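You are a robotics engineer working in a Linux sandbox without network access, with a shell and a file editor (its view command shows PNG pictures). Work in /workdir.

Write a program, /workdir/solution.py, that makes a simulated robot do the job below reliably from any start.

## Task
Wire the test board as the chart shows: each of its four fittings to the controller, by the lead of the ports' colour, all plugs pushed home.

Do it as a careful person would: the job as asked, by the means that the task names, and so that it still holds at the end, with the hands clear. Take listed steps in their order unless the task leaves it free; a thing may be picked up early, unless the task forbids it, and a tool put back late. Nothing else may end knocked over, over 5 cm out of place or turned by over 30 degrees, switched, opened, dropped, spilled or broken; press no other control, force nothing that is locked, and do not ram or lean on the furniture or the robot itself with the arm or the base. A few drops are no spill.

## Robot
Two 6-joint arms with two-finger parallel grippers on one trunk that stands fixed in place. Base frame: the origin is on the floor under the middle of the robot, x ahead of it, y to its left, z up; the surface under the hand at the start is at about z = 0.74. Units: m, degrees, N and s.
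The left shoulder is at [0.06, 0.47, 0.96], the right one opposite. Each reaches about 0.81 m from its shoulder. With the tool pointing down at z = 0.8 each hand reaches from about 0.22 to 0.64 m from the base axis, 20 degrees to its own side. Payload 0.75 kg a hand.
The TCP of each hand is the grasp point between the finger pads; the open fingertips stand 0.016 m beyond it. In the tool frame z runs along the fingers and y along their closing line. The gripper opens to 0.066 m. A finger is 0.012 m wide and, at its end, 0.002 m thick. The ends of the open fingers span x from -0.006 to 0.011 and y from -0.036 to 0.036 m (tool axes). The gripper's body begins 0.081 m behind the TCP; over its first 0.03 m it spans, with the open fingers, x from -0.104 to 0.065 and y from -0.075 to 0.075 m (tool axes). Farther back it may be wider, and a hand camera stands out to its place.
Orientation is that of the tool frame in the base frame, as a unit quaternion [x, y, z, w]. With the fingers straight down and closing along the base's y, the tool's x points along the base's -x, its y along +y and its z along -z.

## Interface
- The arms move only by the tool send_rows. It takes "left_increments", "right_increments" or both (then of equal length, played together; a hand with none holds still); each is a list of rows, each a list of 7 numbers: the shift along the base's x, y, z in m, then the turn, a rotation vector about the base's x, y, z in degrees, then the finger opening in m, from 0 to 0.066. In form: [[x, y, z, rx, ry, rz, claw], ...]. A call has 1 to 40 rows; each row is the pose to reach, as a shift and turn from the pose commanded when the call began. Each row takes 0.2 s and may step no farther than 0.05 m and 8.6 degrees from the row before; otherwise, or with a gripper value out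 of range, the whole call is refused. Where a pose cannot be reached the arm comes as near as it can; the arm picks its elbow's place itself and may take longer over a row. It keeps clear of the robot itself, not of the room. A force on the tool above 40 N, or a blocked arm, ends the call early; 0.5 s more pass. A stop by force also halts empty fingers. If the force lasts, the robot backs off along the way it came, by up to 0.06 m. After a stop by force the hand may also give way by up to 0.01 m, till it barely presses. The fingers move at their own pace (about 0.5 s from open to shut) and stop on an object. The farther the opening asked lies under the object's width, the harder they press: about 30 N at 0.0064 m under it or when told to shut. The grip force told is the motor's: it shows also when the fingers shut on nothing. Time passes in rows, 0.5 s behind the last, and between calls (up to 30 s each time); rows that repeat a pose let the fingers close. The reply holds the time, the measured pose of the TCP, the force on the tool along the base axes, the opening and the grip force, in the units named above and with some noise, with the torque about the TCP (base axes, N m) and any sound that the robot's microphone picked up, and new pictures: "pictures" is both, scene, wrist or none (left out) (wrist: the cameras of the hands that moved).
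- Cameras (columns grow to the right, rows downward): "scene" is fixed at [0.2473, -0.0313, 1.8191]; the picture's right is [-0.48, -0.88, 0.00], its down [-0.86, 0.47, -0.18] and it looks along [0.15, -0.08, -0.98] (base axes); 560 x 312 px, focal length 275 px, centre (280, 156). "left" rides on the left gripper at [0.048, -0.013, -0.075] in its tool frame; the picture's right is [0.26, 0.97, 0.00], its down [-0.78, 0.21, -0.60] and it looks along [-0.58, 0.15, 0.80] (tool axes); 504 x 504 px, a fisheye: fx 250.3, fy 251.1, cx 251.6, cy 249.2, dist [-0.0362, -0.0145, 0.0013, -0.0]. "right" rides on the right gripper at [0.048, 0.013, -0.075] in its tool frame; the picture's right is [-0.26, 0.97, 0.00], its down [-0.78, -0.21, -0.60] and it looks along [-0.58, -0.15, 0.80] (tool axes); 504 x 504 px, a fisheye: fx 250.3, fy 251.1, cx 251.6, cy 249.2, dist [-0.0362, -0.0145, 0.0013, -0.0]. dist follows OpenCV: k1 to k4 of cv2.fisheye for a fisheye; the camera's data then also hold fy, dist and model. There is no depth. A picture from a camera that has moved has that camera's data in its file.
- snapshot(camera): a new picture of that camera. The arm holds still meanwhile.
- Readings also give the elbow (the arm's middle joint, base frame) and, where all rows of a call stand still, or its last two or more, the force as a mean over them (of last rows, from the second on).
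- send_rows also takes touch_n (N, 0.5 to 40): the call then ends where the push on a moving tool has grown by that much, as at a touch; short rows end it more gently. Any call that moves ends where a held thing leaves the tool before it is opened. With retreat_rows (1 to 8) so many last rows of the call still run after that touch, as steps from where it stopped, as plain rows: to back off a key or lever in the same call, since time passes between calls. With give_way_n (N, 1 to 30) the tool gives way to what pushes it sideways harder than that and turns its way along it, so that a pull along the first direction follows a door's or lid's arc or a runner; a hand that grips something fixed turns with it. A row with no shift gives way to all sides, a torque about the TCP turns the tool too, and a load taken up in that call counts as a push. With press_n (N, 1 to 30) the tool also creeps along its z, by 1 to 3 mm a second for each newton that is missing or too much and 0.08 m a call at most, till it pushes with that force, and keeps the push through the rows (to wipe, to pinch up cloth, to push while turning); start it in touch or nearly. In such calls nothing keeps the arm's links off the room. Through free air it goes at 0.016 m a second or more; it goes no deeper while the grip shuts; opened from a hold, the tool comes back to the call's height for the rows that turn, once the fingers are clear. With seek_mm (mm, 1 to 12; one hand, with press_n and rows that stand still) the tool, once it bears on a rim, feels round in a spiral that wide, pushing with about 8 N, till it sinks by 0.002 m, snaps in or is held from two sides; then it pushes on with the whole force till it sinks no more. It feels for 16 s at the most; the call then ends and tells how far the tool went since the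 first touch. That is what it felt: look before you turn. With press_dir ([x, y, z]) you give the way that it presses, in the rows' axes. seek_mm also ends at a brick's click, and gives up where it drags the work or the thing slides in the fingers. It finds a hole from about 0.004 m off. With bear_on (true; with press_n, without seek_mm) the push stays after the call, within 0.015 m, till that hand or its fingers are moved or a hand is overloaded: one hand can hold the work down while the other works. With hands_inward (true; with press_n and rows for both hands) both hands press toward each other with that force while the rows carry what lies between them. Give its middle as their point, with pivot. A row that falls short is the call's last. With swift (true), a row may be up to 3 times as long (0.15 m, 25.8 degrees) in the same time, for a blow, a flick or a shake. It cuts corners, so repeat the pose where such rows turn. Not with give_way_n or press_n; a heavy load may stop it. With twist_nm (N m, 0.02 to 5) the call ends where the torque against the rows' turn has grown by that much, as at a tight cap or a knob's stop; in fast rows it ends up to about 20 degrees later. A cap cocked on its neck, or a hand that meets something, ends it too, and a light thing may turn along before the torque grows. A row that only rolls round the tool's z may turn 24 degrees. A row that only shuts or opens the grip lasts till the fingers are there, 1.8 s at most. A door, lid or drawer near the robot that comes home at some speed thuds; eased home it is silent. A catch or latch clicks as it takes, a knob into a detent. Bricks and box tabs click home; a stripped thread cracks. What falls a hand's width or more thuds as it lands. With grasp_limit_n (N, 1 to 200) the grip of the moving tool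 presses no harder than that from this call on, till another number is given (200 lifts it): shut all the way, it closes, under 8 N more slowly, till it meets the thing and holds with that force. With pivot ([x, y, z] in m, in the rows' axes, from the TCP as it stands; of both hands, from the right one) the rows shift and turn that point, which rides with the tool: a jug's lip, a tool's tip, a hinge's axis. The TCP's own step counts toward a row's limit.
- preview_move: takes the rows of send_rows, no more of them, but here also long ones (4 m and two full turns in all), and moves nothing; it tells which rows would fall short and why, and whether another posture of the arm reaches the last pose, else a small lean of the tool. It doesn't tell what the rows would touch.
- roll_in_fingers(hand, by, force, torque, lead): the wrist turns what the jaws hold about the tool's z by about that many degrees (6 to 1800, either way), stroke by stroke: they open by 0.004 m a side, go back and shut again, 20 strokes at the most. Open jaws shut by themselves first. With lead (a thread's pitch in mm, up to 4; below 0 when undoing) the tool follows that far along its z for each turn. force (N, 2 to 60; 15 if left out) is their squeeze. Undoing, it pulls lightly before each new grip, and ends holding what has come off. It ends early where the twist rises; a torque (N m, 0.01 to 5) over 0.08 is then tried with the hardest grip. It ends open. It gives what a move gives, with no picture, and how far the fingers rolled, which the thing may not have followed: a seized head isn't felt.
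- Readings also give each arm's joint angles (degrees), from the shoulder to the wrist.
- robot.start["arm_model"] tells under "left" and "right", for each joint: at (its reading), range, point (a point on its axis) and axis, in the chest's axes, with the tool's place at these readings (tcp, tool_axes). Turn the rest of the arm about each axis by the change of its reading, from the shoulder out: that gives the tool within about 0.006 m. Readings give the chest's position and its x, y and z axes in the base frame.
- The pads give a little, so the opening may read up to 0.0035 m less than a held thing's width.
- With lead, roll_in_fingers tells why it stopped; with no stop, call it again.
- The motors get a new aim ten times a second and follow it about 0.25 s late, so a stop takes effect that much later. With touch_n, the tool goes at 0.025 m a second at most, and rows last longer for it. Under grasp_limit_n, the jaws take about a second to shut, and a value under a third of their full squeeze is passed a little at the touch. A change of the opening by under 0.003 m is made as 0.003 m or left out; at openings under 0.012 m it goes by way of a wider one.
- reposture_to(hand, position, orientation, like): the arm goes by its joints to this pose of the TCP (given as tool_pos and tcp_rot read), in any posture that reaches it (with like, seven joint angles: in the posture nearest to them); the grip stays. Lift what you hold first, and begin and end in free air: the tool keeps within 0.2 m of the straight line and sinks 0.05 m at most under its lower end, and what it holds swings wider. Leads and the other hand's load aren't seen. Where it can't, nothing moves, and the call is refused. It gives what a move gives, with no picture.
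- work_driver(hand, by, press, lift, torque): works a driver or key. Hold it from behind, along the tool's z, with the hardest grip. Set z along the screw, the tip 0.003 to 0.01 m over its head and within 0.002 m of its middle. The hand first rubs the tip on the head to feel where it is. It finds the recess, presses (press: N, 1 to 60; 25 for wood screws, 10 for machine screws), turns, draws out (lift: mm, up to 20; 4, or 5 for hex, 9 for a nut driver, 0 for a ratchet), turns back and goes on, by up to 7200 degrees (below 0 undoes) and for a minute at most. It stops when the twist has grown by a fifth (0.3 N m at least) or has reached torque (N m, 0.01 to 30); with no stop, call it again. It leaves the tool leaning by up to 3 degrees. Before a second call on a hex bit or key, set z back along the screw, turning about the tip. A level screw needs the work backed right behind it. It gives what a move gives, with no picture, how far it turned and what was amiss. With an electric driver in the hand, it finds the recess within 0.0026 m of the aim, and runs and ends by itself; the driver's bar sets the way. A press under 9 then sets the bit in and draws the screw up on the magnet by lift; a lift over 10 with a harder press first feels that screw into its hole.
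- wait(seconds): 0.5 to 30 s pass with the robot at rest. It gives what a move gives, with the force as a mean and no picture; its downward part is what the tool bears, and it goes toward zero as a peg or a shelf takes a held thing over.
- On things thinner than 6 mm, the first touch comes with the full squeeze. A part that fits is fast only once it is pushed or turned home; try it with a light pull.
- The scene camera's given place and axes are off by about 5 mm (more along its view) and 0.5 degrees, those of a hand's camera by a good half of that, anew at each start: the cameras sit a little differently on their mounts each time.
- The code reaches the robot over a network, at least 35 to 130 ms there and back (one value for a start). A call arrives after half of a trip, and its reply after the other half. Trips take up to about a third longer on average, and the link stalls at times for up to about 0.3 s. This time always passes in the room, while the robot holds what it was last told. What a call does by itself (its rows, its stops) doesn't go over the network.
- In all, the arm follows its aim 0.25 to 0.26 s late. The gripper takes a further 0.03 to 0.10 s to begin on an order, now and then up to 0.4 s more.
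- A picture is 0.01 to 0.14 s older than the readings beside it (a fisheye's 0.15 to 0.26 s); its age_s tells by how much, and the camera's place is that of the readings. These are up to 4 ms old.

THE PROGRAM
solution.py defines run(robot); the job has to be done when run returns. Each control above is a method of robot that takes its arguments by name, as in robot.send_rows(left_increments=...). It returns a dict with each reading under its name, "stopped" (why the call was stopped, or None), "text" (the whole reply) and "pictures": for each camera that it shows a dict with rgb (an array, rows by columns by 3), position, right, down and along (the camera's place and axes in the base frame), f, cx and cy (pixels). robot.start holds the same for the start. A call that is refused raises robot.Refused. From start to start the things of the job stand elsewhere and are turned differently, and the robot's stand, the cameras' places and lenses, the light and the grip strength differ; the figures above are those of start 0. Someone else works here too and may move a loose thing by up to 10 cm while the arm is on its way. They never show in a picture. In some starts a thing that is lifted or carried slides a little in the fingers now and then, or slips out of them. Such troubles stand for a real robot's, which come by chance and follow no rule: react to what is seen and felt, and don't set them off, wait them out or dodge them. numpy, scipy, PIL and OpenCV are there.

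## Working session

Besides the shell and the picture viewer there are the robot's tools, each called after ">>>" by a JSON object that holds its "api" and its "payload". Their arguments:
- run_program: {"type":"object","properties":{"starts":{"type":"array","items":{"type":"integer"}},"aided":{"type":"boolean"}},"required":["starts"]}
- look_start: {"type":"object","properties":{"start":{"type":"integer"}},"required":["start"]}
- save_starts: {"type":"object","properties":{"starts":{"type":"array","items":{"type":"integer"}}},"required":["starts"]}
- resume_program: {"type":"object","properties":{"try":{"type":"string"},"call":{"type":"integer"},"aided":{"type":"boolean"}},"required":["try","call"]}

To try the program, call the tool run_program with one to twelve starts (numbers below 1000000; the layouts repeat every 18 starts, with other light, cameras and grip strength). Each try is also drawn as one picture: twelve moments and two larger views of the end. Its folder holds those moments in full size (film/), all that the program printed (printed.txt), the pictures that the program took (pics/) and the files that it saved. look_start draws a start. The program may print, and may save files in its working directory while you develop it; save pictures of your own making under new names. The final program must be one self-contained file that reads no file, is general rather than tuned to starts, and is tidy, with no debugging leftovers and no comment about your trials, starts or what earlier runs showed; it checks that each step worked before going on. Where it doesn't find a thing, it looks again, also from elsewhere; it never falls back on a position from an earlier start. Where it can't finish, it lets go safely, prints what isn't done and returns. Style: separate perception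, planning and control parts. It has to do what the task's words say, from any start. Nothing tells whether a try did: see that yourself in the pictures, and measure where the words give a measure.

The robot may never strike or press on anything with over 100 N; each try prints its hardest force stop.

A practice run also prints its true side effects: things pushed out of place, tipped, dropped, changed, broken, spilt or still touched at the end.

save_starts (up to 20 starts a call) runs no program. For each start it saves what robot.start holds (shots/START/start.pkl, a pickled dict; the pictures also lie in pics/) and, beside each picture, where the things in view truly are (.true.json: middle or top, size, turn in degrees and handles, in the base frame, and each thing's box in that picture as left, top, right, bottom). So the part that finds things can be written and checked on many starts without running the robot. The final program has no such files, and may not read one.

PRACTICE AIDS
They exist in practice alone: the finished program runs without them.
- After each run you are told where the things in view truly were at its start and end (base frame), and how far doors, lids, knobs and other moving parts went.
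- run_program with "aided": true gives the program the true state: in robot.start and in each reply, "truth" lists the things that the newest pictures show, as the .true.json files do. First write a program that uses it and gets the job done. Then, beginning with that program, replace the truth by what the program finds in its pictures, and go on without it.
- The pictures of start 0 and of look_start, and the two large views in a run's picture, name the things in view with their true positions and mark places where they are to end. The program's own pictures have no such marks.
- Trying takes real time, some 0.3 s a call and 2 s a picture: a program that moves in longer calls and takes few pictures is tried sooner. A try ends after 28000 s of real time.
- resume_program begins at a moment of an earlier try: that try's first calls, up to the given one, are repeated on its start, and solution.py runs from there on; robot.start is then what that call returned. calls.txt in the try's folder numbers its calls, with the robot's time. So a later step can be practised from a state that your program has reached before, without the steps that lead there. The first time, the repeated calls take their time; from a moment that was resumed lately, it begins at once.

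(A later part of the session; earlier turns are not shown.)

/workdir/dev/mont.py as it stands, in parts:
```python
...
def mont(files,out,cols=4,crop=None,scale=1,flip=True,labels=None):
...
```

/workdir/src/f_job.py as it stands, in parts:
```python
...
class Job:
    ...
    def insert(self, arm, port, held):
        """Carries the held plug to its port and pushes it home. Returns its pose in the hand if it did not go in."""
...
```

>>> {"api": "resume_program", "payload": {"try": "027_start70", "call": 602, "aided": true}}

```text
start 70: the program ran to its end; ended at 1079 s after 57 calls; force stops 0; side effects: none; picture: runs/030_start70/film.png
truly, at the start (base frame, m): red lead middle [0.336, 0.248, 0.744]; red plug middle [0.451, 0.228, 0.747], turned -112.0 degrees; red plug middle [0.43, 0.172, 0.747], turned -116.0 degrees; yellow lead middle [0.315, 0.338, 0.744]; yellow plug middle [0.4, 0.423, 0.747], turned -58.0 degrees; yellow plug middle [0.428, 0.371, 0.747], turned -62.0 degrees; blue lead middle [0.329, -0.098, 0.743]; blue plug middle [0.409, -0.186, 0.747], turned -123.0 degrees; blue plug middle [0.442, -0.136, 0.747], turned -123.0 degrees; green lead middle [0.33, 0.036, 0.743]; green plug middle [0.448, 0.031, 0.747], turned -78.0 degrees; green plug middle [0.436, 0.09, 0.747], turned -78.0 degrees; wiring chart middle [0.722, 0.183, 0.873], turned -87.0 degrees
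truly, at the end (base frame, m): red lead middle [0.393, 0.27, 0.762]; red plug middle [0.479, 0.41, 0.779], turned -90.0 degrees; red plug middle [0.479, 0.135, 0.779], turned -90.0 degrees; yellow lead middle [0.368, 0.248, 0.757]; yellow plug middle [0.479, 0.3, 0.779], turned -90.0 degrees; yellow plug middle [0.479, 0.185, 0.778], turned -90.0 degrees; blue lead middle [0.368, -0.023, 0.759]; blue plug middle [0.479, -0.08, 0.779], turned -90.0 degrees; blue plug middle [0.479, 0.035, 0.779], turned -90.0 degrees; green lead middle [0.392, -0.052, 0.765]; green plug middle [0.479, -0.19, 0.779], turned -90.0 degrees; green plug middle [0.479, 0.085, 0.779], turned -90.0 degrees; brown box lid flap middle [0.375, 0.683, 0.741], turned to 0.0 degrees (shut 90.0, open 0.0); brown box right lid wing middle [0.264, 0.781, 0.741], turned to 0.0 degrees (shut 90.0, open 0.0); brown box lid middle [0.375, 0.784, 0.741], turned to 0.0 degrees (shut 90.0, open 0.0)
truly, parts that move: brown box lid flap turns from 90 (shut) to 0 (open) degrees: 0 at the start, 0 to 0 on the way, 0 at the end; brown box right lid wing turns from 90 (shut) to 0 (open) degrees: 0 at the start, 0 to 0 on the way, 0 at the end; brown box lid turns from 90 (shut) to 0 (open) degrees: 0 at the start, 0 to 0 on the way, 0 at the end; brown box left lid wing turns from 90 (shut) to 0 (open) degrees: 0 at the start, 0 to 0 on the way, 0 at the end
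```

```bash
cd /workdir; grep -v -E "^[0-9]+ (settle|near|step|map|before|ring|check)" runs/030_start70/notes.txt | cut -c1-170; python3 release.py; md5sum solution.py; cp solution.py tmp/release_a.py
```

```text
4 KNOT yr 1 1 0 4 
4 PLAN red [0.33  0.253 0.781] 5 to [0.492 0.41  0.78 ] left 10 0 0 1.7 0 False 
10 PROPPED red 1.0 [0.358 0.255 0.752] 
10 pick 1.0 true [0.361, 0.256, 0.75] yaw 5.0 tilt 90 est-true [-3.5 -0.6  2.2]
13 pick 1.0 true [0.361, 0.256, 0.75] yaw 5.0 tilt 90 est-true [-3.1 -0.2  0.4]
14 held [-2.1 -0.5  9.8] [-48.8  -1.2  -1.2] 0.0181 
16 inhand 1.0 [0.2 0.5 0.8] [ 0. -0.  0.] true [0.349, 0.258, 0.815] yaw 6.0 tilt 90 est-true [-3.6 -0.2  0.8]
19 inhand 1.0 [-0.4 -0.1  0.4] [ 0. -0.  0.] true [0.437, 0.409, 0.778] yaw 2.0 tilt 88 est-true [-3.3  0.5  1.7]
32 push [ 9.2  0.2 -0.6] snap 12 None true [0.479, 0.41, 0.779] yaw 0.0 tilt 90 est-true [-3.   0.4  1.3]
56 END 8  
1789 lines False
ff611e9ff11eb1426940792febe35af7  solution.py
```

>>> {"api": "run_program", "payload": {"starts": [100,101,102,103,104,105,106,107,108]}}

```text
start 100: the program ran to its end; ended at 943 s after 604 calls; force stops 0; side effects: none; picture: runs/031_start100/film.png
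truly, at the start (base frame, m): red lead middle [0.342, -0.026, 0.745]; red plug middle [0.419, 0.069, 0.747], turned -53.0 degrees; red plug middle [0.449, 0.016, 0.747], turned -52.0 degrees; yellow lead middle [0.283, 0.259, 0.743]; yellow plug middle [0.399, 0.284, 0.747], turned -93.0 degrees; yellow plug middle [0.397, 0.224, 0.747], turned -93.0 degrees; blue lead middle [0.325, -0.139, 0.743]; blue plug middle [0.414, -0.217, 0.747], turned -118.0 degrees; blue plug middle [0.442, -0.164, 0.747], turned -118.0 degrees; green lead middle [0.311, -0.048, 0.744]; green plug middle [0.424, -0.086, 0.747], turned -96.0 degrees; green plug middle [0.427, -0.028, 0.747], turned -92.0 degrees
truly, at the end (base frame, m): red lead middle [0.426, 0.151, 0.776]; red plug middle [0.479, 0.036, 0.779], turned -93.0 degrees; yellow lead middle [0.37, 0.155, 0.758]; yellow plug middle [0.479, 0.2, 0.779], turned -90.0 degrees; yellow plug middle [0.479, 0.086, 0.778], turned -92.0 degrees; blue lead middle [0.368, -0.123, 0.759]; blue plug middle [0.479, -0.18, 0.779], turned -90.0 degrees; blue plug middle [0.479, -0.065, 0.779], turned -90.0 degrees; green lead middle [0.425, -0.102, 0.777]; green plug middle [0.478, -0.286, 0.779], turned -101.0 degrees; green plug middle [0.423, 0.1, 0.756], turned -95.0 degrees; brown box lid flap middle [0.375, 0.583, 0.741], turned to 0.0 degrees (shut 90.0, open 0.0); brown box right lid wing middle [0.264, 0.681, 0.741], turned to 0.0 degrees (shut 90.0, open 0.0); brown box lid middle [0.375, 0.685, 0.741], turned to 0.0 degrees (shut 90.0, open 0.0); brown box left lid wing middle [0.486, 0.681, 0.741], turned to 0.0 degrees (shut 90.0, open 0.0); brown box right back ear middle [0.254, 0.791, 0.741], turned to 0.0 degrees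 (shut 90.0, open 0.0)
truly, parts that move: brown box lid flap turns from 90 (shut) to 0 (open) degrees: 0 at the start, 0 to 0 on the way, 0 at the end; brown box lid turns from 90 (shut) to 0 (open) degrees: 0 at the start, 0 to 0 on the way, 0 at the end; brown box right lid wing turns from 90 (shut) to 0 (open) degrees: 0 at the start, 0 to 0 on the way, 0 at the end; brown box left lid wing turns from 90 (shut) to 0 (open) degrees: 0 at the start, 0 to 0 on the way, 0 at the end; brown box right back ear turns from 90 (shut) to 0 (open) degrees: 0 at the start, 0 to 0 on the way, 0 at the end
Not done: the green lead is plugged in at 1 of its 2 ends.
The last setback: the green plug does not sit in the fingers as it should.

start 101: the program ran to its end; ended at 481 s after 352 calls; force stops 0; side effects: none; picture: runs/031_start101/film.png
truly, at the start (base frame, m): red lead middle [0.306, 0.139, 0.743]; red plug middle [0.425, 0.148, 0.747], turned -101.0 degrees; red plug middle [0.414, 0.089, 0.747], turned -101.0 degrees; yellow lead middle [0.266, 0.265, 0.743]; yellow plug middle [0.383, 0.246, 0.747], turned -114.0 degrees; yellow plug middle [0.359, 0.191, 0.747], turned -114.0 degrees; blue lead middle [0.348, -0.212, 0.743]; blue plug middle [0.464, -0.242, 0.747], turned -90.0 degrees; blue plug middle [0.463, -0.182, 0.747], turned -90.0 degrees; green lead middle [0.334, -0.125, 0.743]; green plug middle [0.45, -0.099, 0.747], turned -63.0 degrees; green plug middle [0.422, -0.046, 0.747], turned -63.0 degrees
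truly, at the end (base frame, m): red lead middle [0.391, 0.172, 0.764]; red plug middle [0.479, 0.31, 0.778], turned -89.0 degrees; red plug middle [0.479, 0.035, 0.779], turned -90.0 degrees; yellow lead middle [0.368, 0.144, 0.759]; yellow plug middle [0.479, 0.2, 0.779], turned -90.0 degrees; yellow plug middle [0.479, 0.085, 0.779], turned -90.0 degrees; blue lead middle [0.368, -0.123, 0.759]; blue plug middle [0.479, -0.18, 0.778], turned -91.0 degrees; blue plug middle [0.479, -0.065, 0.779], turned -89.0 degrees; green lead middle [0.392, -0.151, 0.764]; green plug middle [0.479, -0.29, 0.779], turned -90.0 degrees; green plug middle [0.479, -0.015, 0.779], turned -90.0 degrees; brown box lid flap middle [0.375, 0.583, 0.741], turned to 0.0 degrees (shut 90.0, open 0.0); brown box right lid wing middle [0.264, 0.681, 0.741], turned to 0.0 degrees (shut 90.0, open 0.0); brown box lid middle [0.375, 0.684, 0.741], turned to 0.0 degrees (shut 90.0, open 0.0); brown box left lid wing middle [0.486, 0.681, 0.741], turned to 0.0 degrees (shut 90.0, open 0.0)
truly, parts that move: brown box lid flap turns from 90 (shut) to 0 (open) degrees: 0 at the start, 0 to 0 on the way, 0 at the end; brown box lid turns from 90 (shut) to 0 (open) degrees: 0 at the start, 0 to 0 on the way, 0 at the end; brown box right lid wing turns from 90 (shut) to 0 (open) degrees: 0 at the start, 0 to 0 on the way, 0 at the end; brown box left lid wing turns from 90 (shut) to 0 (open) degrees: 0 at the start, 0 to 0 on the way, 0 at the end

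start 102: the program ran to its end; ended at 545 s after 381 calls; force stops 0; side effects: none; picture: runs/031_start102/film.png
truly, at the start (base frame, m): red lead middle [0.269, -0.033, 0.743]; red plug middle [0.352, 0.051, 0.747], turned -59.0 degrees; red plug middle [0.383, 0.0, 0.747], turned -59.0 degrees; yellow lead middle [0.282, 0.26, 0.743]; yellow plug middle [0.393, 0.219, 0.747], turned -125.0 degrees; yellow plug middle [0.359, 0.169, 0.747], turned -125.0 degrees; blue lead middle [0.337, -0.303, 0.743]; blue plug middle [0.453, -0.276, 0.747], turned -63.0 degrees; blue plug middle [0.426, -0.223, 0.747], turned -63.0 degrees; green lead middle [0.323, -0.109, 0.743]; green plug middle [0.435, -0.148, 0.747], turned -95.0 degrees; green plug middle [0.439, -0.088, 0.747], turned -95.0 degrees
truly, at the end (base frame, m): red lead middle [0.391, 0.123, 0.763]; red plug middle [0.479, 0.261, 0.778], turned -91.0 degrees; red plug middle [0.479, -0.015, 0.778], turned -90.0 degrees; yellow lead middle [0.368, 0.093, 0.76]; yellow plug middle [0.479, 0.15, 0.779], turned -89.0 degrees; yellow plug middle [0.479, 0.035, 0.779], turned -90.0 degrees; blue lead middle [0.368, -0.174, 0.758]; blue plug middle [0.479, -0.23, 0.778], turned -90.0 degrees; blue plug middle [0.479, -0.115, 0.778], turned -90.0 degrees; green lead middle [0.392, -0.201, 0.763]; green plug middle [0.479, -0.34, 0.778], turned -90.0 degrees; green plug middle [0.479, -0.065, 0.779], turned -90.0 degrees; brown box lid flap middle [0.375, 0.533, 0.741], turned to 0.0 degrees (shut 90.0, open 0.0); brown box lid middle [0.375, 0.635, 0.741], turned to 0.0 degrees (shut 90.0, open 0.0); brown box left lid wing middle [0.486, 0.631, 0.741], turned to 0.0 degrees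 (shut 90.0, open 0.0); brown box back wall middle [0.375, 0.741, 0.741], turned to -0.0 degrees (shut 90.0, open 0.0)
truly, parts that move: brown box lid flap turns from 90 (shut) to 0 (open) degrees: 0 at the start, 0 to 0 on the way, 0 at the end; brown box lid turns from 90 (shut) to 0 (open) degrees: 0 at the start, 0 to 0 on the way, 0 at the end; brown box right lid wing turns from 90 (shut) to 0 (open) degrees: 0 at the start, 0 to 0 on the way, 0 at the end; brown box left lid wing turns from 90 (shut) to 0 (open) degrees: 0 at the start, 0 to 0 on the way, 0 at the end; brown box back wall turns from 90 (shut) to 0 (open) degrees: -0 at the start, -0 to -0 on the way, -0 at the end

start 103: the program ran to its end; ended at 551 s after 374 calls; force stops 0; side effects: none; picture: runs/031_start103/film.png
truly, at the start (base frame, m): red lead middle [0.266, 0.092, 0.743]; red plug middle [0.384, 0.083, 0.747], turned -109.0 degrees; red plug middle [0.364, 0.026, 0.747], turned -109.0 degrees; yellow lead middle [0.258, 0.279, 0.743]; yellow plug middle [0.371, 0.242, 0.747], turned -123.0 degrees; yellow plug middle [0.338, 0.192, 0.747], turned -123.0 degrees; blue lead middle [0.345, -0.31, 0.743]; blue plug middle [0.462, -0.325, 0.747], turned -83.0 degrees; blue plug middle [0.455, -0.266, 0.747], turned -83.0 degrees; green lead middle [0.322, -0.004, 0.743]; green plug middle [0.425, -0.058, 0.747], turned -107.0 degrees; green plug middle [0.443, 0.0, 0.747], turned -107.0 degrees
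truly, at the end (base frame, m): red lead middle [0.391, 0.172, 0.764]; red plug middle [0.479, 0.31, 0.779], turned -90.0 degrees; red plug middle [0.479, 0.035, 0.778], turned -90.0 degrees; yellow lead middle [0.368, 0.144, 0.759]; yellow plug middle [0.479, 0.2, 0.779], turned -90.0 degrees; yellow plug middle [0.479, 0.085, 0.778], turned -90.0 degrees; blue lead middle [0.368, -0.123, 0.761]; blue plug middle [0.479, -0.18, 0.78], turned -90.0 degrees; blue plug middle [0.479, -0.065, 0.779], turned -90.0 degrees; green lead middle [0.392, -0.154, 0.766]; green plug middle [0.479, -0.29, 0.779], turned -90.0 degrees; green plug middle [0.479, -0.015, 0.779], turned -90.0 degrees; brown box lid flap middle [0.375, 0.583, 0.741], turned to 0.0 degrees (shut 90.0, open 0.0); brown box right lid wing middle [0.264, 0.681, 0.741], turned to 0.0 degrees (shut 90.0, open 0.0); brown box lid middle [0.375, 0.684, 0.741], turned to 0.0 degrees (shut 90.0, open 0.0); brown box left lid wing middle [0.486, 0.681, 0.741], turned to 0.0 degrees (shut 90.0, open 0.0)
truly, parts that move: brown box lid flap turns from 90 (shut) to 0 (open) degrees: 0 at the start, 0 to 0 on the way, 0 at the end; brown box lid turns from 90 (shut) to 0 (open) degrees: 0 at the start, 0 to 0 on the way, 0 at the end; brown box right lid wing turns from 90 (shut) to 0 (open) degrees: 0 at the start, 0 to 0 on the way, 0 at the end; brown box left lid wing turns from 90 (shut) to 0 (open) degrees: 0 at the start, 0 to 0 on the way, 0 at the end

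start 104: the program ran to its end; ended at 544 s after 376 calls; force stops 0; side effects: none; picture: runs/031_start104/film.png
truly, at the start (base frame, m): red lead middle [0.317, 0.062, 0.743]; red plug middle [0.436, 0.054, 0.747], turned -109.0 degrees; red plug middle [0.417, -0.003, 0.747], turned -109.0 degrees; yellow lead middle [0.331, 0.159, 0.743]; yellow plug middle [0.446, 0.189, 0.747], turned -90.0 degrees; yellow plug middle [0.446, 0.129, 0.747], turned -90.0 degrees; blue lead middle [0.345, -0.238, 0.743]; blue plug middle [0.463, -0.249, 0.747], turned -81.0 degrees; blue plug middle [0.453, -0.19, 0.747], turned -81.0 degrees; green lead middle [0.344, -0.138, 0.743]; green plug middle [0.461, -0.154, 0.747], turned -83.0 degrees; green plug middle [0.454, -0.094, 0.747], turned -83.0 degrees; wiring chart middle [0.756, -0.035, 0.873], turned -82.0 degrees
truly, at the end (base frame, m): red lead middle [0.39, 0.174, 0.765]; red plug middle [0.479, 0.31, 0.779], turned -89.0 degrees; red plug middle [0.479, 0.035, 0.778], turned -90.0 degrees; yellow lead middle [0.368, 0.145, 0.758]; yellow plug middle [0.479, 0.2, 0.778], turned -90.0 degrees; yellow plug middle [0.479, 0.085, 0.779], turned -90.0 degrees; blue lead middle [0.368, -0.123, 0.758]; blue plug middle [0.479, -0.18, 0.778], turned -90.0 degrees; blue plug middle [0.479, -0.065, 0.779], turned -90.0 degrees; green lead middle [0.392, -0.151, 0.764]; green plug middle [0.479, -0.29, 0.779], turned -90.0 degrees; green plug middle [0.479, -0.015, 0.778], turned -90.0 degrees; brown box lid flap middle [0.375, 0.583, 0.741], turned to 0.0 degrees (shut 90.0, open 0.0); brown box right lid wing middle [0.264, 0.681, 0.741], turned to 0.0 degrees (shut 90.0, open 0.0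); brown box lid middle [0.375, 0.685, 0.741], turned to 0.0 degrees (shut 90.0, open 0.0); brown box left lid wing middle [0.486, 0.681, 0.741], turned to 0.0 degrees (shut 90.0, open 0.0)
truly, parts that move: brown box lid flap turns from 90 (shut) to 0 (open) degrees: 0 at the start, 0 to 0 on the way, 0 at the end; brown box lid turns from 90 (shut) to 0 (open) degrees: 0 at the start, 0 to 0 on the way, 0 at the end; brown box right lid wing turns from 90 (shut) to 0 (open) degrees: 0 at the start, 0 to 0 on the way, 0 at the end; brown box left lid wing turns from 90 (shut) to 0 (open) degrees: 0 at the start, 0 to 0 on the way, 0 at the end

start 105: the program ran to its end; ended at 770 s after 525 calls; force stops 0; side effects: none; picture: runs/031_start105/film.png
truly, at the start (base frame, m): red lead middle [0.372, 0.054, 0.743]; red plug middle [0.456, 0.138, 0.747], turned -65.0 degrees; red plug middle [0.485, 0.084, 0.747], turned -55.0 degrees; yellow lead middle [0.261, 0.185, 0.743]; yellow plug middle [0.356, 0.256, 0.747], turned -68.0 degrees; yellow plug middle [0.379, 0.201, 0.747], turned -68.0 degrees; blue lead middle [0.347, -0.057, 0.744]; blue plug middle [0.424, -0.149, 0.747], turned -123.0 degrees; blue plug middle [0.458, -0.098, 0.747], turned -125.0 degrees; green lead middle [0.294, 0.032, 0.745]; green plug middle [0.409, -0.02, 0.747], turned -99.0 degrees; green plug middle [0.404, 0.06, 0.747], turned -102.0 degrees
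truly, at the end (base frame, m): red lead middle [0.442, 0.223, 0.763]; red plug middle [0.529, 0.36, 0.778], turned -91.0 degrees; red plug middle [0.529, 0.085, 0.778], turned -90.0 degrees; yellow lead middle [0.418, 0.195, 0.758]; yellow plug middle [0.529, 0.25, 0.779], turned -90.0 degrees; yellow plug middle [0.529, 0.135, 0.778], turned -90.0 degrees; blue lead middle [0.388, -0.028, 0.752]; blue plug middle [0.429, -0.15, 0.747], turned -139.0 degrees; blue plug middle [0.529, -0.015, 0.78], turned -90.0 degrees; green lead middle [0.442, -0.101, 0.765]; green plug middle [0.529, -0.24, 0.779], turned -90.0 degrees; green plug middle [0.529, 0.035, 0.779], turned -90.0 degrees; brown box lid flap middle [0.425, 0.633, 0.741], turned to 0.0 degrees (shut 90.0, open 0.0); brown box right lid wing middle [0.314, 0.731, 0.741], turned to 0.0 degrees (shut 90.0, open 0.0); brown box lid middle [0.425, 0.734, 0.741], turned to 0.0 degrees (shut 90.0, open 0.0)
truly, parts that move: brown box lid flap turns from 90 (shut) to 0 (open) degrees: 0 at the start, 0 to 0 on the way, 0 at the end; brown box right lid wing turns from 90 (shut) to 0 (open) degrees: 0 at the start, 0 to 0 on the way, 0 at the end; brown box lid turns from 90 (shut) to 0 (open) degrees: 0 at the start, 0 to 0 on the way, 0 at the end; brown box left lid wing turns from 90 (shut) to 0 (open) degrees: 0 at the start, 0 to 0 on the way, 0 at the end
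Not done: the blue lead is plugged in at 0 of its 2 ends.

start 106: the program ran to its end; ended at 665 s after 428 calls; force stops 0; side effects: none; picture: runs/031_start106/film.png
truly, at the start (base frame, m): red lead middle [0.336, 0.248, 0.744]; red plug middle [0.451, 0.228, 0.747], turned -112.0 degrees; red plug middle [0.429, 0.172, 0.747], turned -116.0 degrees; yellow lead middle [0.315, 0.339, 0.744]; yellow plug middle [0.4, 0.423, 0.747], turned -58.0 degrees; yellow plug middle [0.428, 0.371, 0.747], turned -62.0 degrees; blue lead middle [0.329, -0.098, 0.743]; blue plug middle [0.409, -0.186, 0.747], turned -123.0 degrees; blue plug middle [0.442, -0.136, 0.747], turned -123.0 degrees; green lead middle [0.33, 0.036, 0.743]; green plug middle [0.448, 0.031, 0.747], turned -78.0 degrees; green plug middle [0.436, 0.09, 0.747], turned -78.0 degrees; wiring chart middle [0.722, 0.183, 0.873], turned -87.0 degrees
truly, at the end (base frame, m): red lead middle [0.391, 0.273, 0.763]; red plug middle [0.479, 0.41, 0.778], turned -89.0 degrees; red plug middle [0.479, 0.135, 0.778], turned -90.0 degrees; yellow lead middle [0.368, 0.244, 0.757]; yellow plug middle [0.479, 0.3, 0.778], turned -90.0 degrees; yellow plug middle [0.479, 0.185, 0.779], turned -90.0 degrees; blue lead middle [0.368, -0.023, 0.759]; blue plug middle [0.479, -0.08, 0.778], turned -90.0 degrees; blue plug middle [0.479, 0.035, 0.779], turned -90.0 degrees; green lead middle [0.392, -0.051, 0.764]; green plug middle [0.479, -0.19, 0.778], turned -90.0 degrees; green plug middle [0.479, 0.085, 0.779], turned -90.0 degrees; brown box lid flap middle [0.375, 0.683, 0.741], turned to 0.0 degrees (shut 90.0, open 0.0); brown box right lid wing middle [0.264, 0.781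, 0.741], turned to 0.0 degrees (shut 90.0, open 0.0); brown box lid middle [0.375, 0.785, 0.741], turned to 0.0 degrees (shut 90.0, open 0.0)
truly, parts that move: brown box lid flap turns from 90 (shut) to 0 (open) degrees: 0 at the start, 0 to 0 on the way, 0 at the end; brown box right lid wing turns from 90 (shut) to 0 (open) degrees: 0 at the start, 0 to 0 on the way, 0 at the end; brown box lid turns from 90 (shut) to 0 (open) degrees: 0 at the start, 0 to 0 on the way, 0 at the end; brown box left lid wing turns from 90 (shut) to 0 (open) degrees: 0 at the start, 0 to 0 on the way, 0 at the end

start 107: the program ran to its end; ended at 532 s after 387 calls; force stops 0; side effects: none; picture: runs/031_start107/film.png
truly, at the start (base frame, m): red lead middle [0.344, 0.115, 0.743]; red plug middle [0.46, 0.139, 0.747], turned -93.0 degrees; red plug middle [0.457, 0.079, 0.747], turned -93.0 degrees; yellow lead middle [0.362, 0.28, 0.743]; yellow plug middle [0.481, 0.275, 0.747], turned -107.0 degrees; yellow plug middle [0.464, 0.218, 0.747], turned -107.0 degrees; blue lead middle [0.324, -0.141, 0.743]; blue plug middle [0.412, -0.221, 0.747], turned -118.0 degrees; blue plug middle [0.44, -0.168, 0.747], turned -118.0 degrees; green lead middle [0.373, -0.007, 0.743]; green plug middle [0.479, -0.06, 0.747], turned -102.0 degrees; green plug middle [0.492, -0.001, 0.747], turned -102.0 degrees
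truly, at the end (base frame, m): red lead middle [0.441, 0.224, 0.764]; red plug middle [0.529, 0.36, 0.779], turned -89.0 degrees; red plug middle [0.529, 0.085, 0.778], turned -90.0 degrees; yellow lead middle [0.418, 0.194, 0.756]; yellow plug middle [0.529, 0.25, 0.778], turned -90.0 degrees; yellow plug middle [0.529, 0.135, 0.778], turned -90.0 degrees; blue lead middle [0.418, -0.073, 0.759]; blue plug middle [0.529, -0.13, 0.779], turned -90.0 degrees; blue plug middle [0.529, -0.015, 0.778], turned -90.0 degrees; green lead middle [0.442, -0.101, 0.764]; green plug middle [0.529, -0.24, 0.779], turned -90.0 degrees; green plug middle [0.529, 0.035, 0.778], turned -90.0 degrees; brown box lid flap middle [0.425, 0.633, 0.741], turned to 0.0 degrees (shut 90.0, open 0.0); brown box lid middle [0.425, 0.734, 0.741], turned to 0.0 degrees (shut 90.0, open 0.0)
truly, parts that move: brown box lid flap turns from 90 (shut) to 0 (open) degrees: 0 at the start, 0 to 0 on the way, 0 at the end; brown box right lid wing turns from 90 (shut) to 0 (open) degrees: 0 at the start, 0 to 0 on the way, 0 at the end; brown box lid turns from 90 (shut) to 0 (open) degrees: 0 at the start, 0 to 0 on the way, 0 at the end; brown box left lid wing turns from 90 (shut) to 0 (open) degrees: 0 at the start, 0 to 0 on the way, 0 at the end

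start 108: the program ran to its end; ended at 471 s after 344 calls; force stops 0; side effects: none; picture: runs/031_start108/film.png
truly, at the start (base frame, m): red lead middle [0.363, 0.045, 0.743]; red plug middle [0.473, 0.09, 0.747], turned -82.0 degrees; red plug middle [0.481, 0.03, 0.747], turned -82.0 degrees; yellow lead middle [0.379, 0.177, 0.743]; yellow plug middle [0.497, 0.188, 0.747], turned -99.0 degrees; yellow plug middle [0.488, 0.128, 0.747], turned -99.0 degrees; blue lead middle [0.349, -0.213, 0.743]; blue plug middle [0.451, -0.273, 0.747], turned -106.0 degrees; blue plug middle [0.468, -0.216, 0.747], turned -106.0 degrees; green lead middle [0.324, -0.087, 0.743]; green plug middle [0.417, -0.161, 0.747], turned -114.0 degrees; green plug middle [0.441, -0.107, 0.747], turned -114.0 degrees
truly, at the end (base frame, m): red lead middle [0.442, 0.121, 0.764]; red plug middle [0.529, 0.26, 0.779], turned -90.0 degrees; red plug middle [0.529, -0.015, 0.778], turned -90.0 degrees; yellow lead middle [0.418, 0.093, 0.759]; yellow plug middle [0.529, 0.15, 0.779], turned -90.0 degrees; yellow plug middle [0.529, 0.035, 0.778], turned -90.0 degrees; blue lead middle [0.418, -0.173, 0.76]; blue plug middle [0.529, -0.23, 0.779], turned -90.0 degrees; blue plug middle [0.529, -0.115, 0.779], turned -90.0 degrees; green lead middle [0.442, -0.202, 0.765]; green plug middle [0.529, -0.34, 0.779], turned -90.0 degrees; green plug middle [0.529, -0.065, 0.778], turned -89.0 degrees; brown box lid flap middle [0.425, 0.533, 0.741], turned to 0.0 degrees (shut 90.0, open 0.0); brown box lid middle [0.425, 0.634, 0.741], turned to 0.0 degrees (shut 90.0, open 0.0); brown box left lid wing middle [0.536, 0.631, 0.741], turned to 0.0 degrees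 (shut 90.0, open 0.0); brown box back wall middle [0.425, 0.74, 0.741], turned to -0.0 degrees (shut 90.0, open 0.0)
truly, parts that move: brown box lid flap turns from 90 (shut) to 0 (open) degrees: 0 at the start, 0 to 0 on the way, 0 at the end; brown box right lid wing turns from 90 (shut) to 0 (open) degrees: 0 at the start, 0 to 0 on the way, 0 at the end; brown box lid turns from 90 (shut) to 0 (open) degrees: 0 at the start, 0 to 0 on the way, 0 at the end; brown box left lid wing turns from 90 (shut) to 0 (open) degrees: 0 at the start, 0 to 0 on the way, 0 at the end; brown box right back ear turns from 90 (shut) to 0 (open) degrees: 0 at the start, 0 to 0 on the way, 0 at the end; brown box back wall turns from 90 (shut) to 0 (open) degrees: -0 at the start, -0 to -0 on the way, -0 at the end
```

```bash
cd /workdir; ls runs/031_start100 runs/031_start100/film; ls runs/031_start100/pics | grep png | tr '\n' ' '; cat dev/mont.py; grep -v -E "(send_rows|snapshot)$" runs/031_start100/calls.txt | head -20
```

```text
runs/031_start100:
calls.txt
film
film.png
pics
printed.txt
solution.py

runs/031_start100/film:
00_0s.png
01_53s.png
02_75s.png
03_118s.png
04_169s.png
05_210s.png
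06_298s.png
07_371s.png
08_521s.png
09_718s.png
10_797s.png
11_943s.png
000_left.png 000_right.png 000_scene.png 004_left.png 006_left.png 008_left.png 011_left.png 013_left.png 017_right.png 019_right.png 022_right.png 024_right.png 026_right.png 029_right.png 031_right.png 033_right.png 037_right.png 042_right.png 045_right.png 049_right.png 058_right.png 060_right.png 063_right.png 065_right.png 069_right.png 088_right.png 090_right.png 093_right.png 097_right.png 115_right.png 117_right.png 119_right.png 124_left.png 127_left.png 131_left.png 134_left.png 138_left.png 159_left.png 161_left.png 166_right.png 169_right.png 172_right.png 174_right.png 176_right.png 178_right.png 180_right.png 183_right.png 185_right.png 187_right.png 189_right.png 193_left.png 195_left.png 197_left.png 199_left.png 201_left.png 204_left.png 206_left.png 208_left.png 210_left.png 213_left.png 217_left.png 220_left.png 223_left.png 226_left.png 248_left.png 252_right.png 254_right.png 258_right.png 261_right.png 264_right.png 288_right.png 291_right.png 293_right.png 295_right.png 299_right.png 301_right.png 304_right.png 307_right.png 316_right.png 318_right.png 321_right.png 326_right.png 329_right.png 332_right.png 340_right.png 343_right.png 346_right.png 350_right.png 353_right.png 356_right.png 361_right.png 382_right.png 385_right.png 388_right.png 392_right.png 395_right.png 398_right.png 402_right.png 427_right.png 429_right.png 433_right.png 437_right.png 440_right.png 443_right.png 447_right.png 468_right.png 470_right.png 474_left.png 490_left.png 493_right.png 498_left.png 500_left.png 503_left.png 506_left.png 511_left.png 532_left.png 534_left.png 538_right.png 541_right.png 543_right.png 546_right.png 548_right.png 550_right.png 552_right.png 554_right.png 556_right.png 558_right.png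 560_right.png 563_left.png 565_left.png 567_left.png 569_left.png 571_left.png 573_left.png 575_left.png 577_left.png 579_left.png 582_left.png 584_left.png 586_left.png 588_left.png 590_left.png 592_left.png 594_left.png 596_left.png 598_left.png 601_right.png 603_right.png 605_right.png 607_right.png 609_right.png 611_right.png 613_right.png 615_right.png 617_right.png 620_right.png 622_right.png 624_right.png 626_right.png 628_right.png 630_right.png 632_right.png 634_right.png 636_right.png 639_left.png 641_left.png 643_left.png 645_left.png 647_left.png 649_left.png 651_left.png 653_left.png 655_left.png import cv2,numpy as np,sys
def mont(files,out,cols=4,crop=None,scale=1,flip=True,labels=None):
    ims=[]
    for k,f in enumerate(files):
        im=cv2.imread(f) if isinstance(f,str) else f
        if flip and im.shape[0]==im.shape[1]==504: im=im[::-1,::-1]
        if crop: im=im[crop[1]:crop[3],crop[0]:crop[2]]
        im=cv2.resize(im,None,fx=scale,fy=scale,interpolation=cv2.INTER_CUBIC if scale>1 else cv2.INTER_AREA)
        lab=labels[k] if labels else (f.split('/')[-1][:-4] if isinstance(f,str) else '')
        cv2.putText(im,lab,(3,14),0,0.45,(0,255,255),1)
        ims.append(im)
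    h=max(i.shape[0] for i in ims); w=max(i.shape[1] for i in ims)
    ims=[cv2.copyMakeBorder(i,0,h-i.shape[0],0,w-i.shape[1],0) for i in ims]
    while len(ims)%cols: ims.append(np.zeros_like(ims[0]))
    cv2.imwrite(out,np.vstack([np.hstack(ims[i:i+cols]) for i in range(0,len(ims),cols)]))
```

View /workdir/runs/031_start100/film.png

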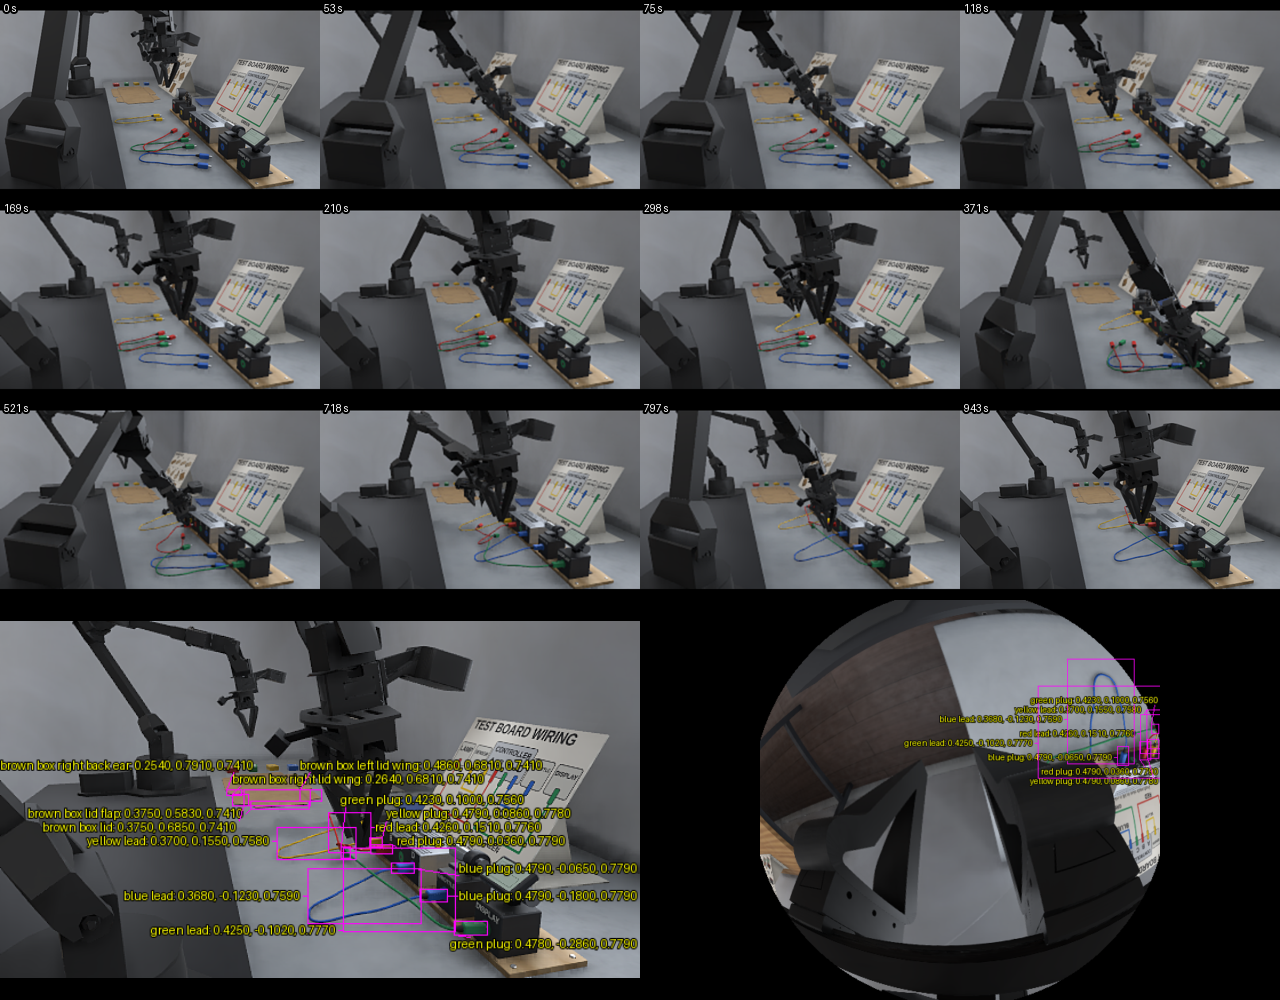

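```bash
cd /workdir; cat > dev/mm.py <<'E'
import sys,glob; sys.path.insert(0,'/workdir/dev')
from mont import mont
# mm.py RUN_START a-b,c  -> montage by file number
r,st=sys.argv[1].split('_'); d=f'/workdir/runs/{r}_start{st}'
P=sorted(glob.glob(d+'/pics/*.png')); F=[]
for part in sys.argv[2].split(','):
    a,b=(part.split('-')*2)[:2]; F+=[f for f in P if int(a)<=int(f.split('/')[-1].split('_')[0])<=int(b)]
cols=5 if len(F)>12 else 4 if len(F)>6 else 3
mont(F,'/workdir/tmp/a.png',cols=cols,scale={5:0.6,4:0.75,3:0.9}[cols],crop=(10,60,494,504)); print(len(F))
E
python3 dev/mm.py 031_100 29-69,90,161-172,252-258,291-307
```

```text
27
```

View /workdir/tmp/a.png

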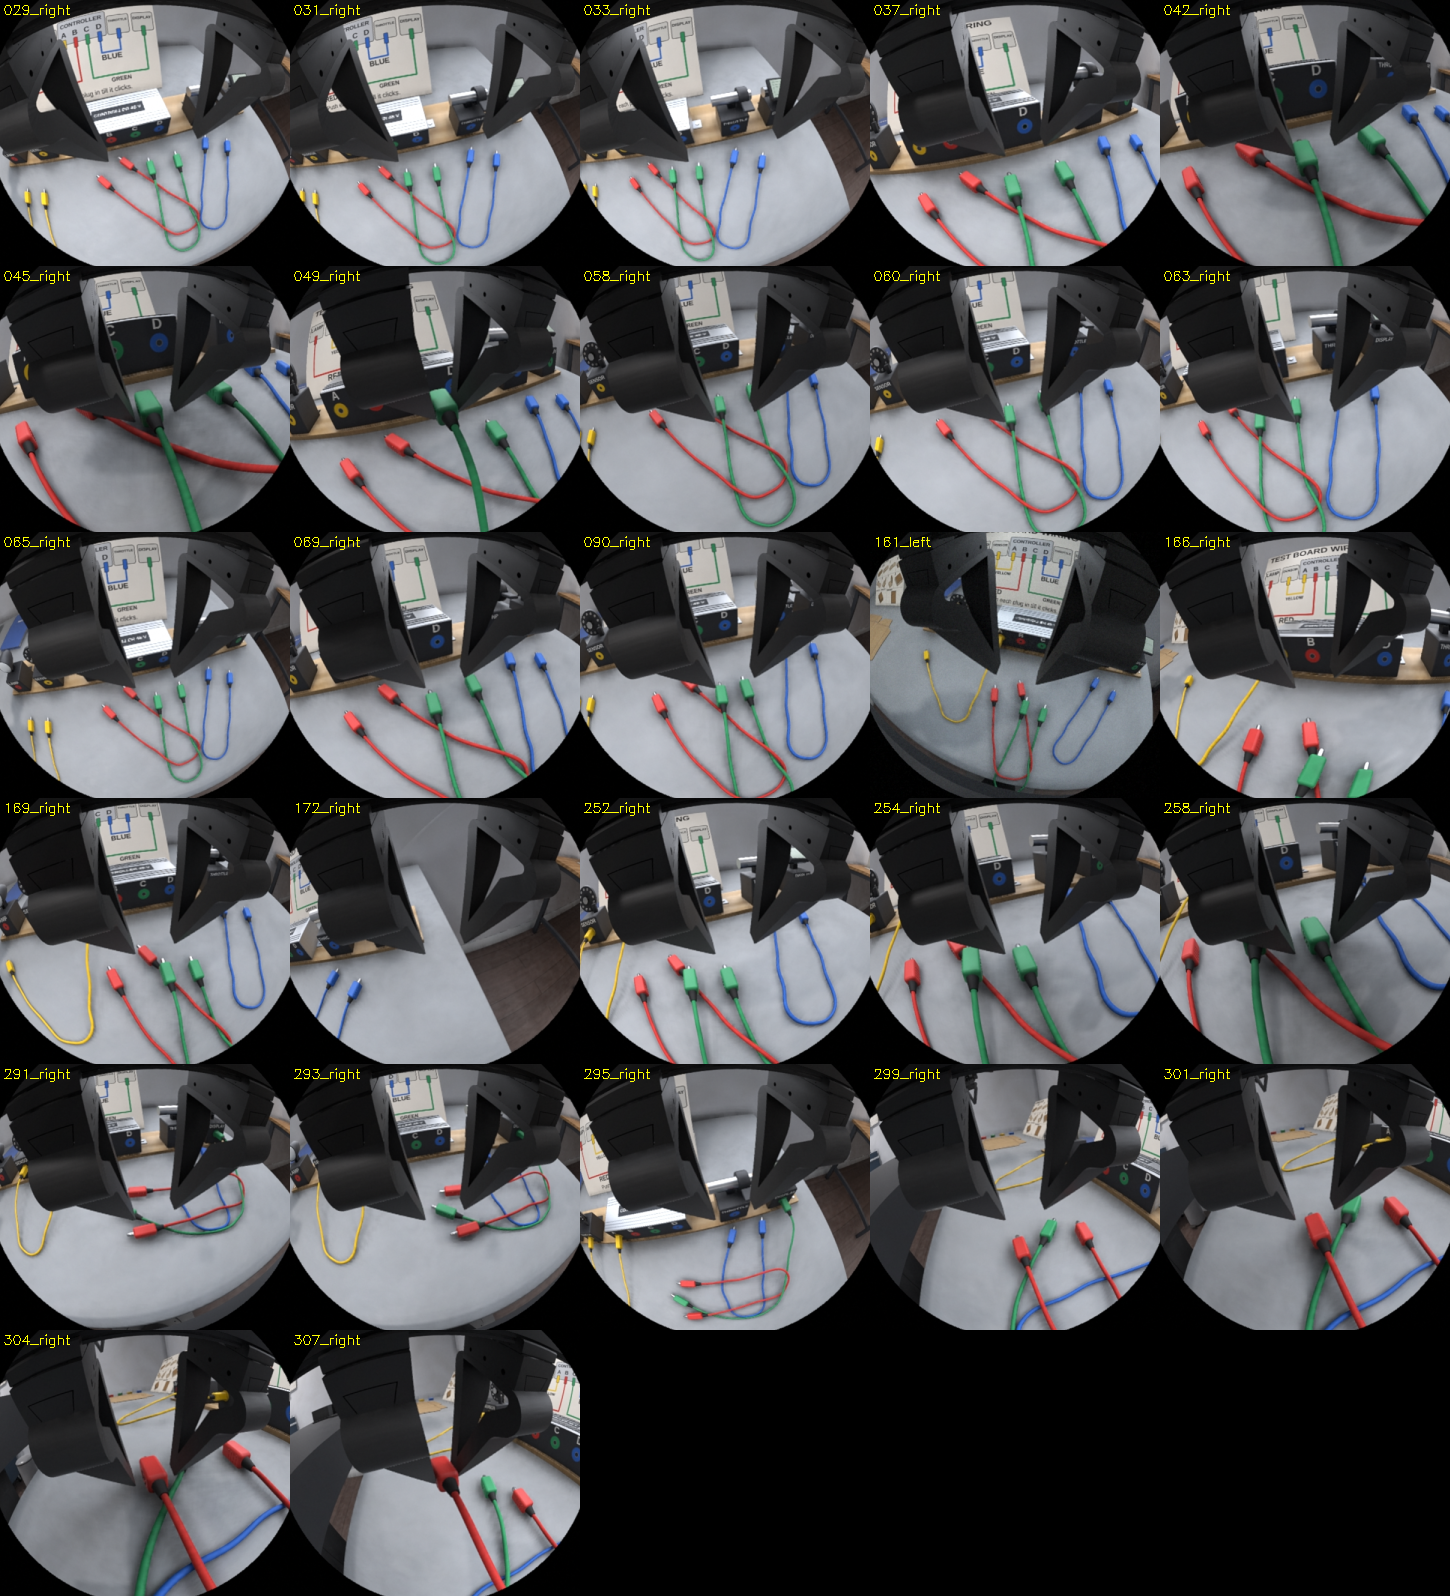

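```bash
cd /workdir; python3 dev/mm.py 031_100 316-326,340-350,382-392,427-437,468-511,532-543
```

```text
31
```

View /workdir/tmp/a.png

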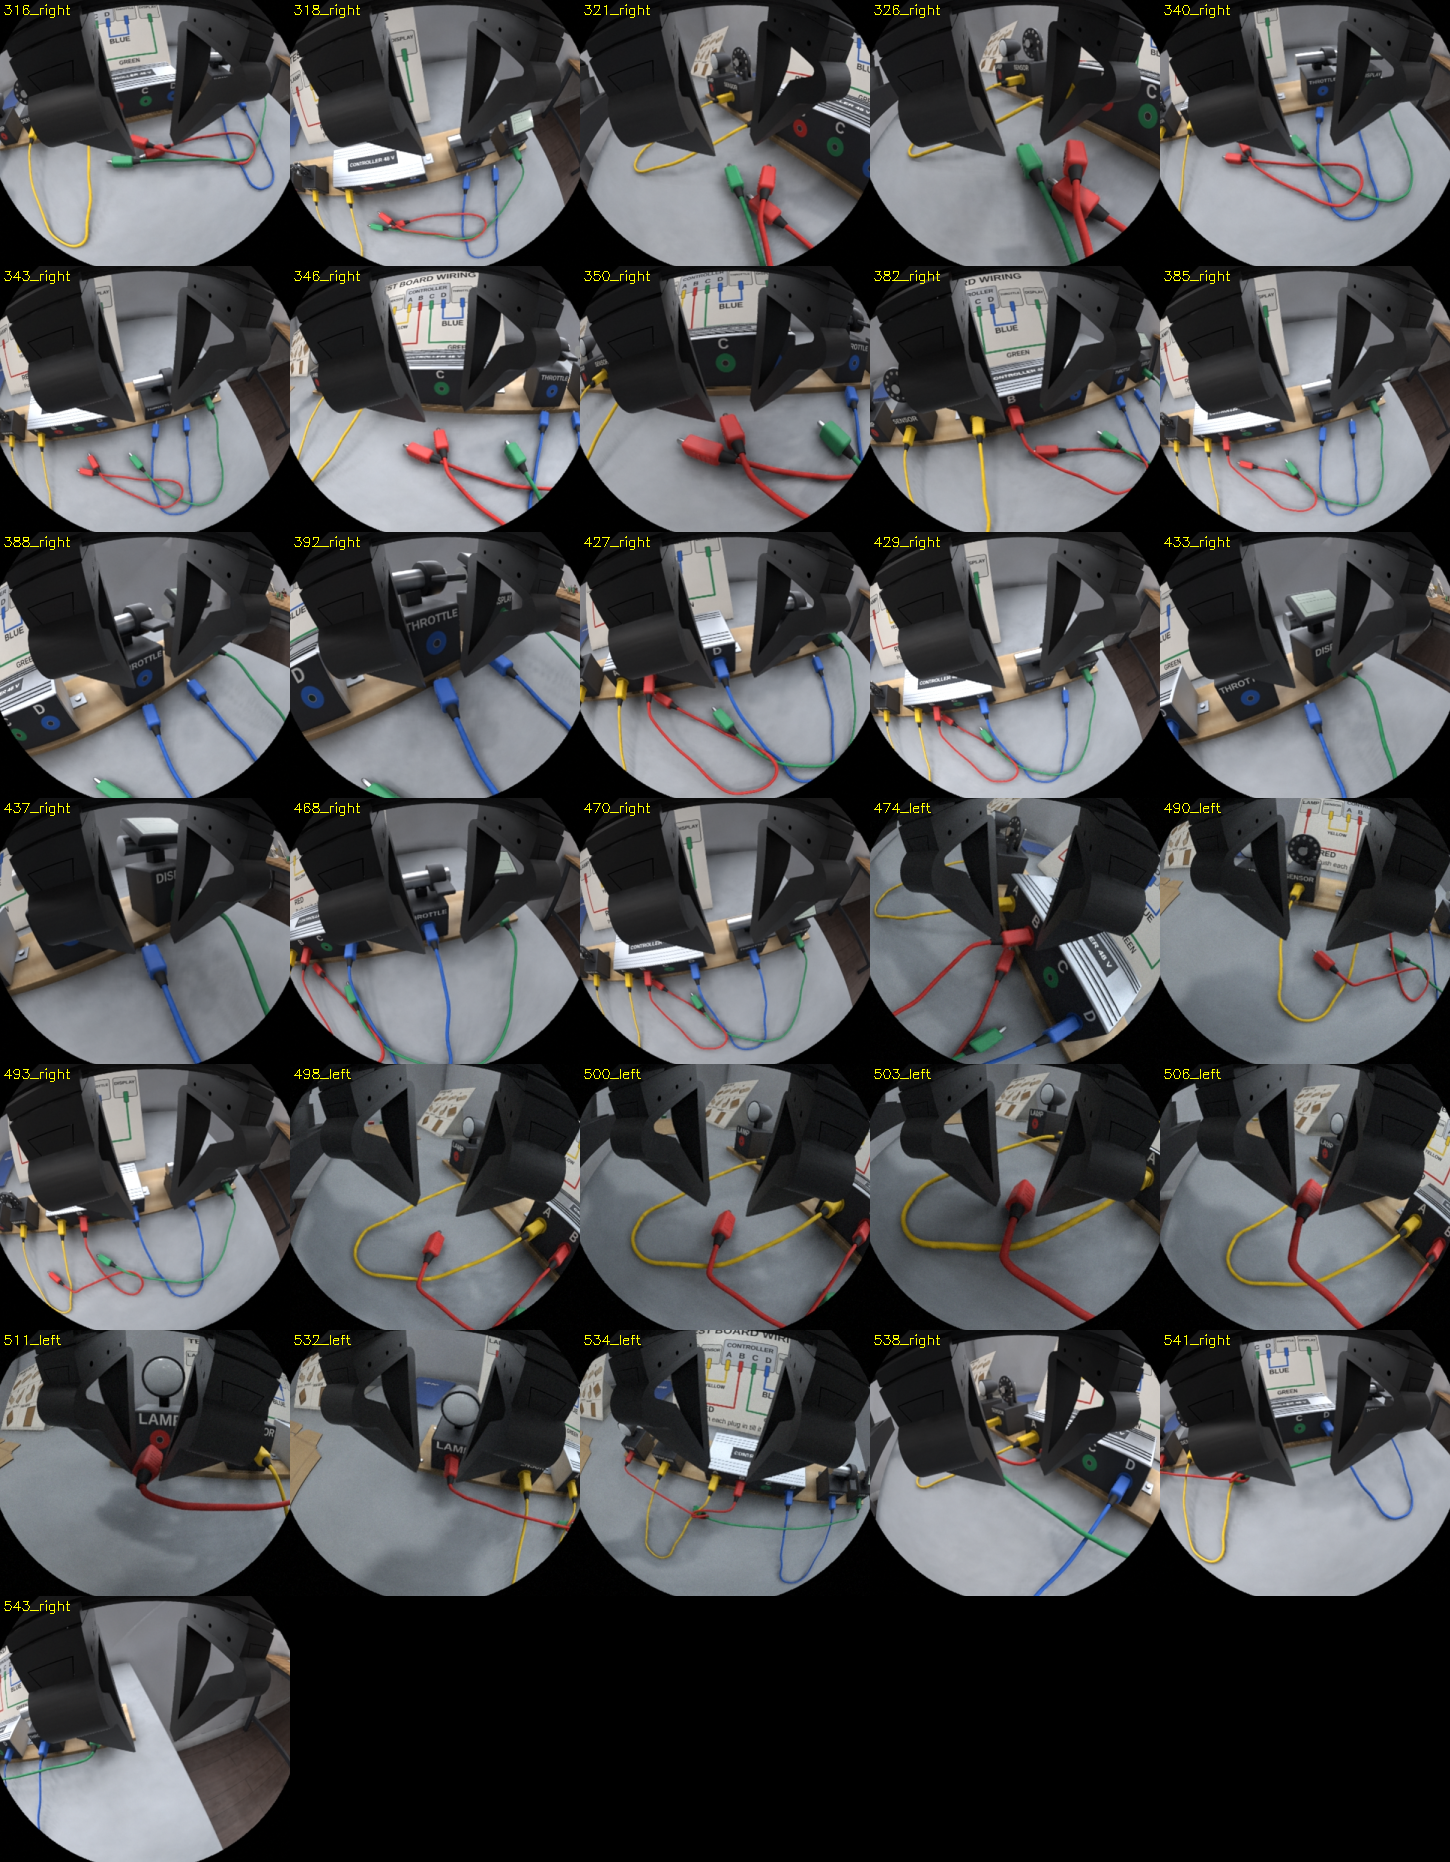

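```bash
cd /workdir; ls runs/031_start105/pics | grep png | tr '\n' ' ' | sed 's/_left.png/l/g; s/_right.png/r/g'; python3 dev/mm.py 031_105 29-130
```

```text
000l 000r 000_scene.png 004l 006l 008l 011l 013l 017r 019r 022r 024r 026r 030l 033l 035l 039l 044l 047l 051l 061l 064l 066l 071r 074r 077r 081r 085r 100r 125r 128r 130r 132r 134r 137r 139r 141r 143r 146r 148r 150r 152r 154r 157r 160l 162l 165l 167l 169l 171l 174l 176l 178l 181l 184l 187l 191l 194l 197l 218l 220l 223l 227l 230l 233l 236l 257l 259l 261l 265l 267l 270l 273l 277l 298l 300l 303l 320l 323l 325l 328l 331l 334l 338l 341l 361l 363l 367r 370r 374l 377l 380l 383l 386l 389l 408l 410l 415r 419r 422r 425r 430r 451r 453r 455r 457r 460r 462r 464r 466r 468r 470r 473l 475l 477l 479l 481l 483l 485l 488l 490l 494r 497r 499r 501r 503r 506r 508r 510r 512r 514r 516r 519l 521l 523l 525l 527l 529l 531l 533l 536l 538l 540l 542l 544l 546l 548l 550l 552l 554l 557r 559r 561r 564r 566r 568r 570r 572r 574r 19
```

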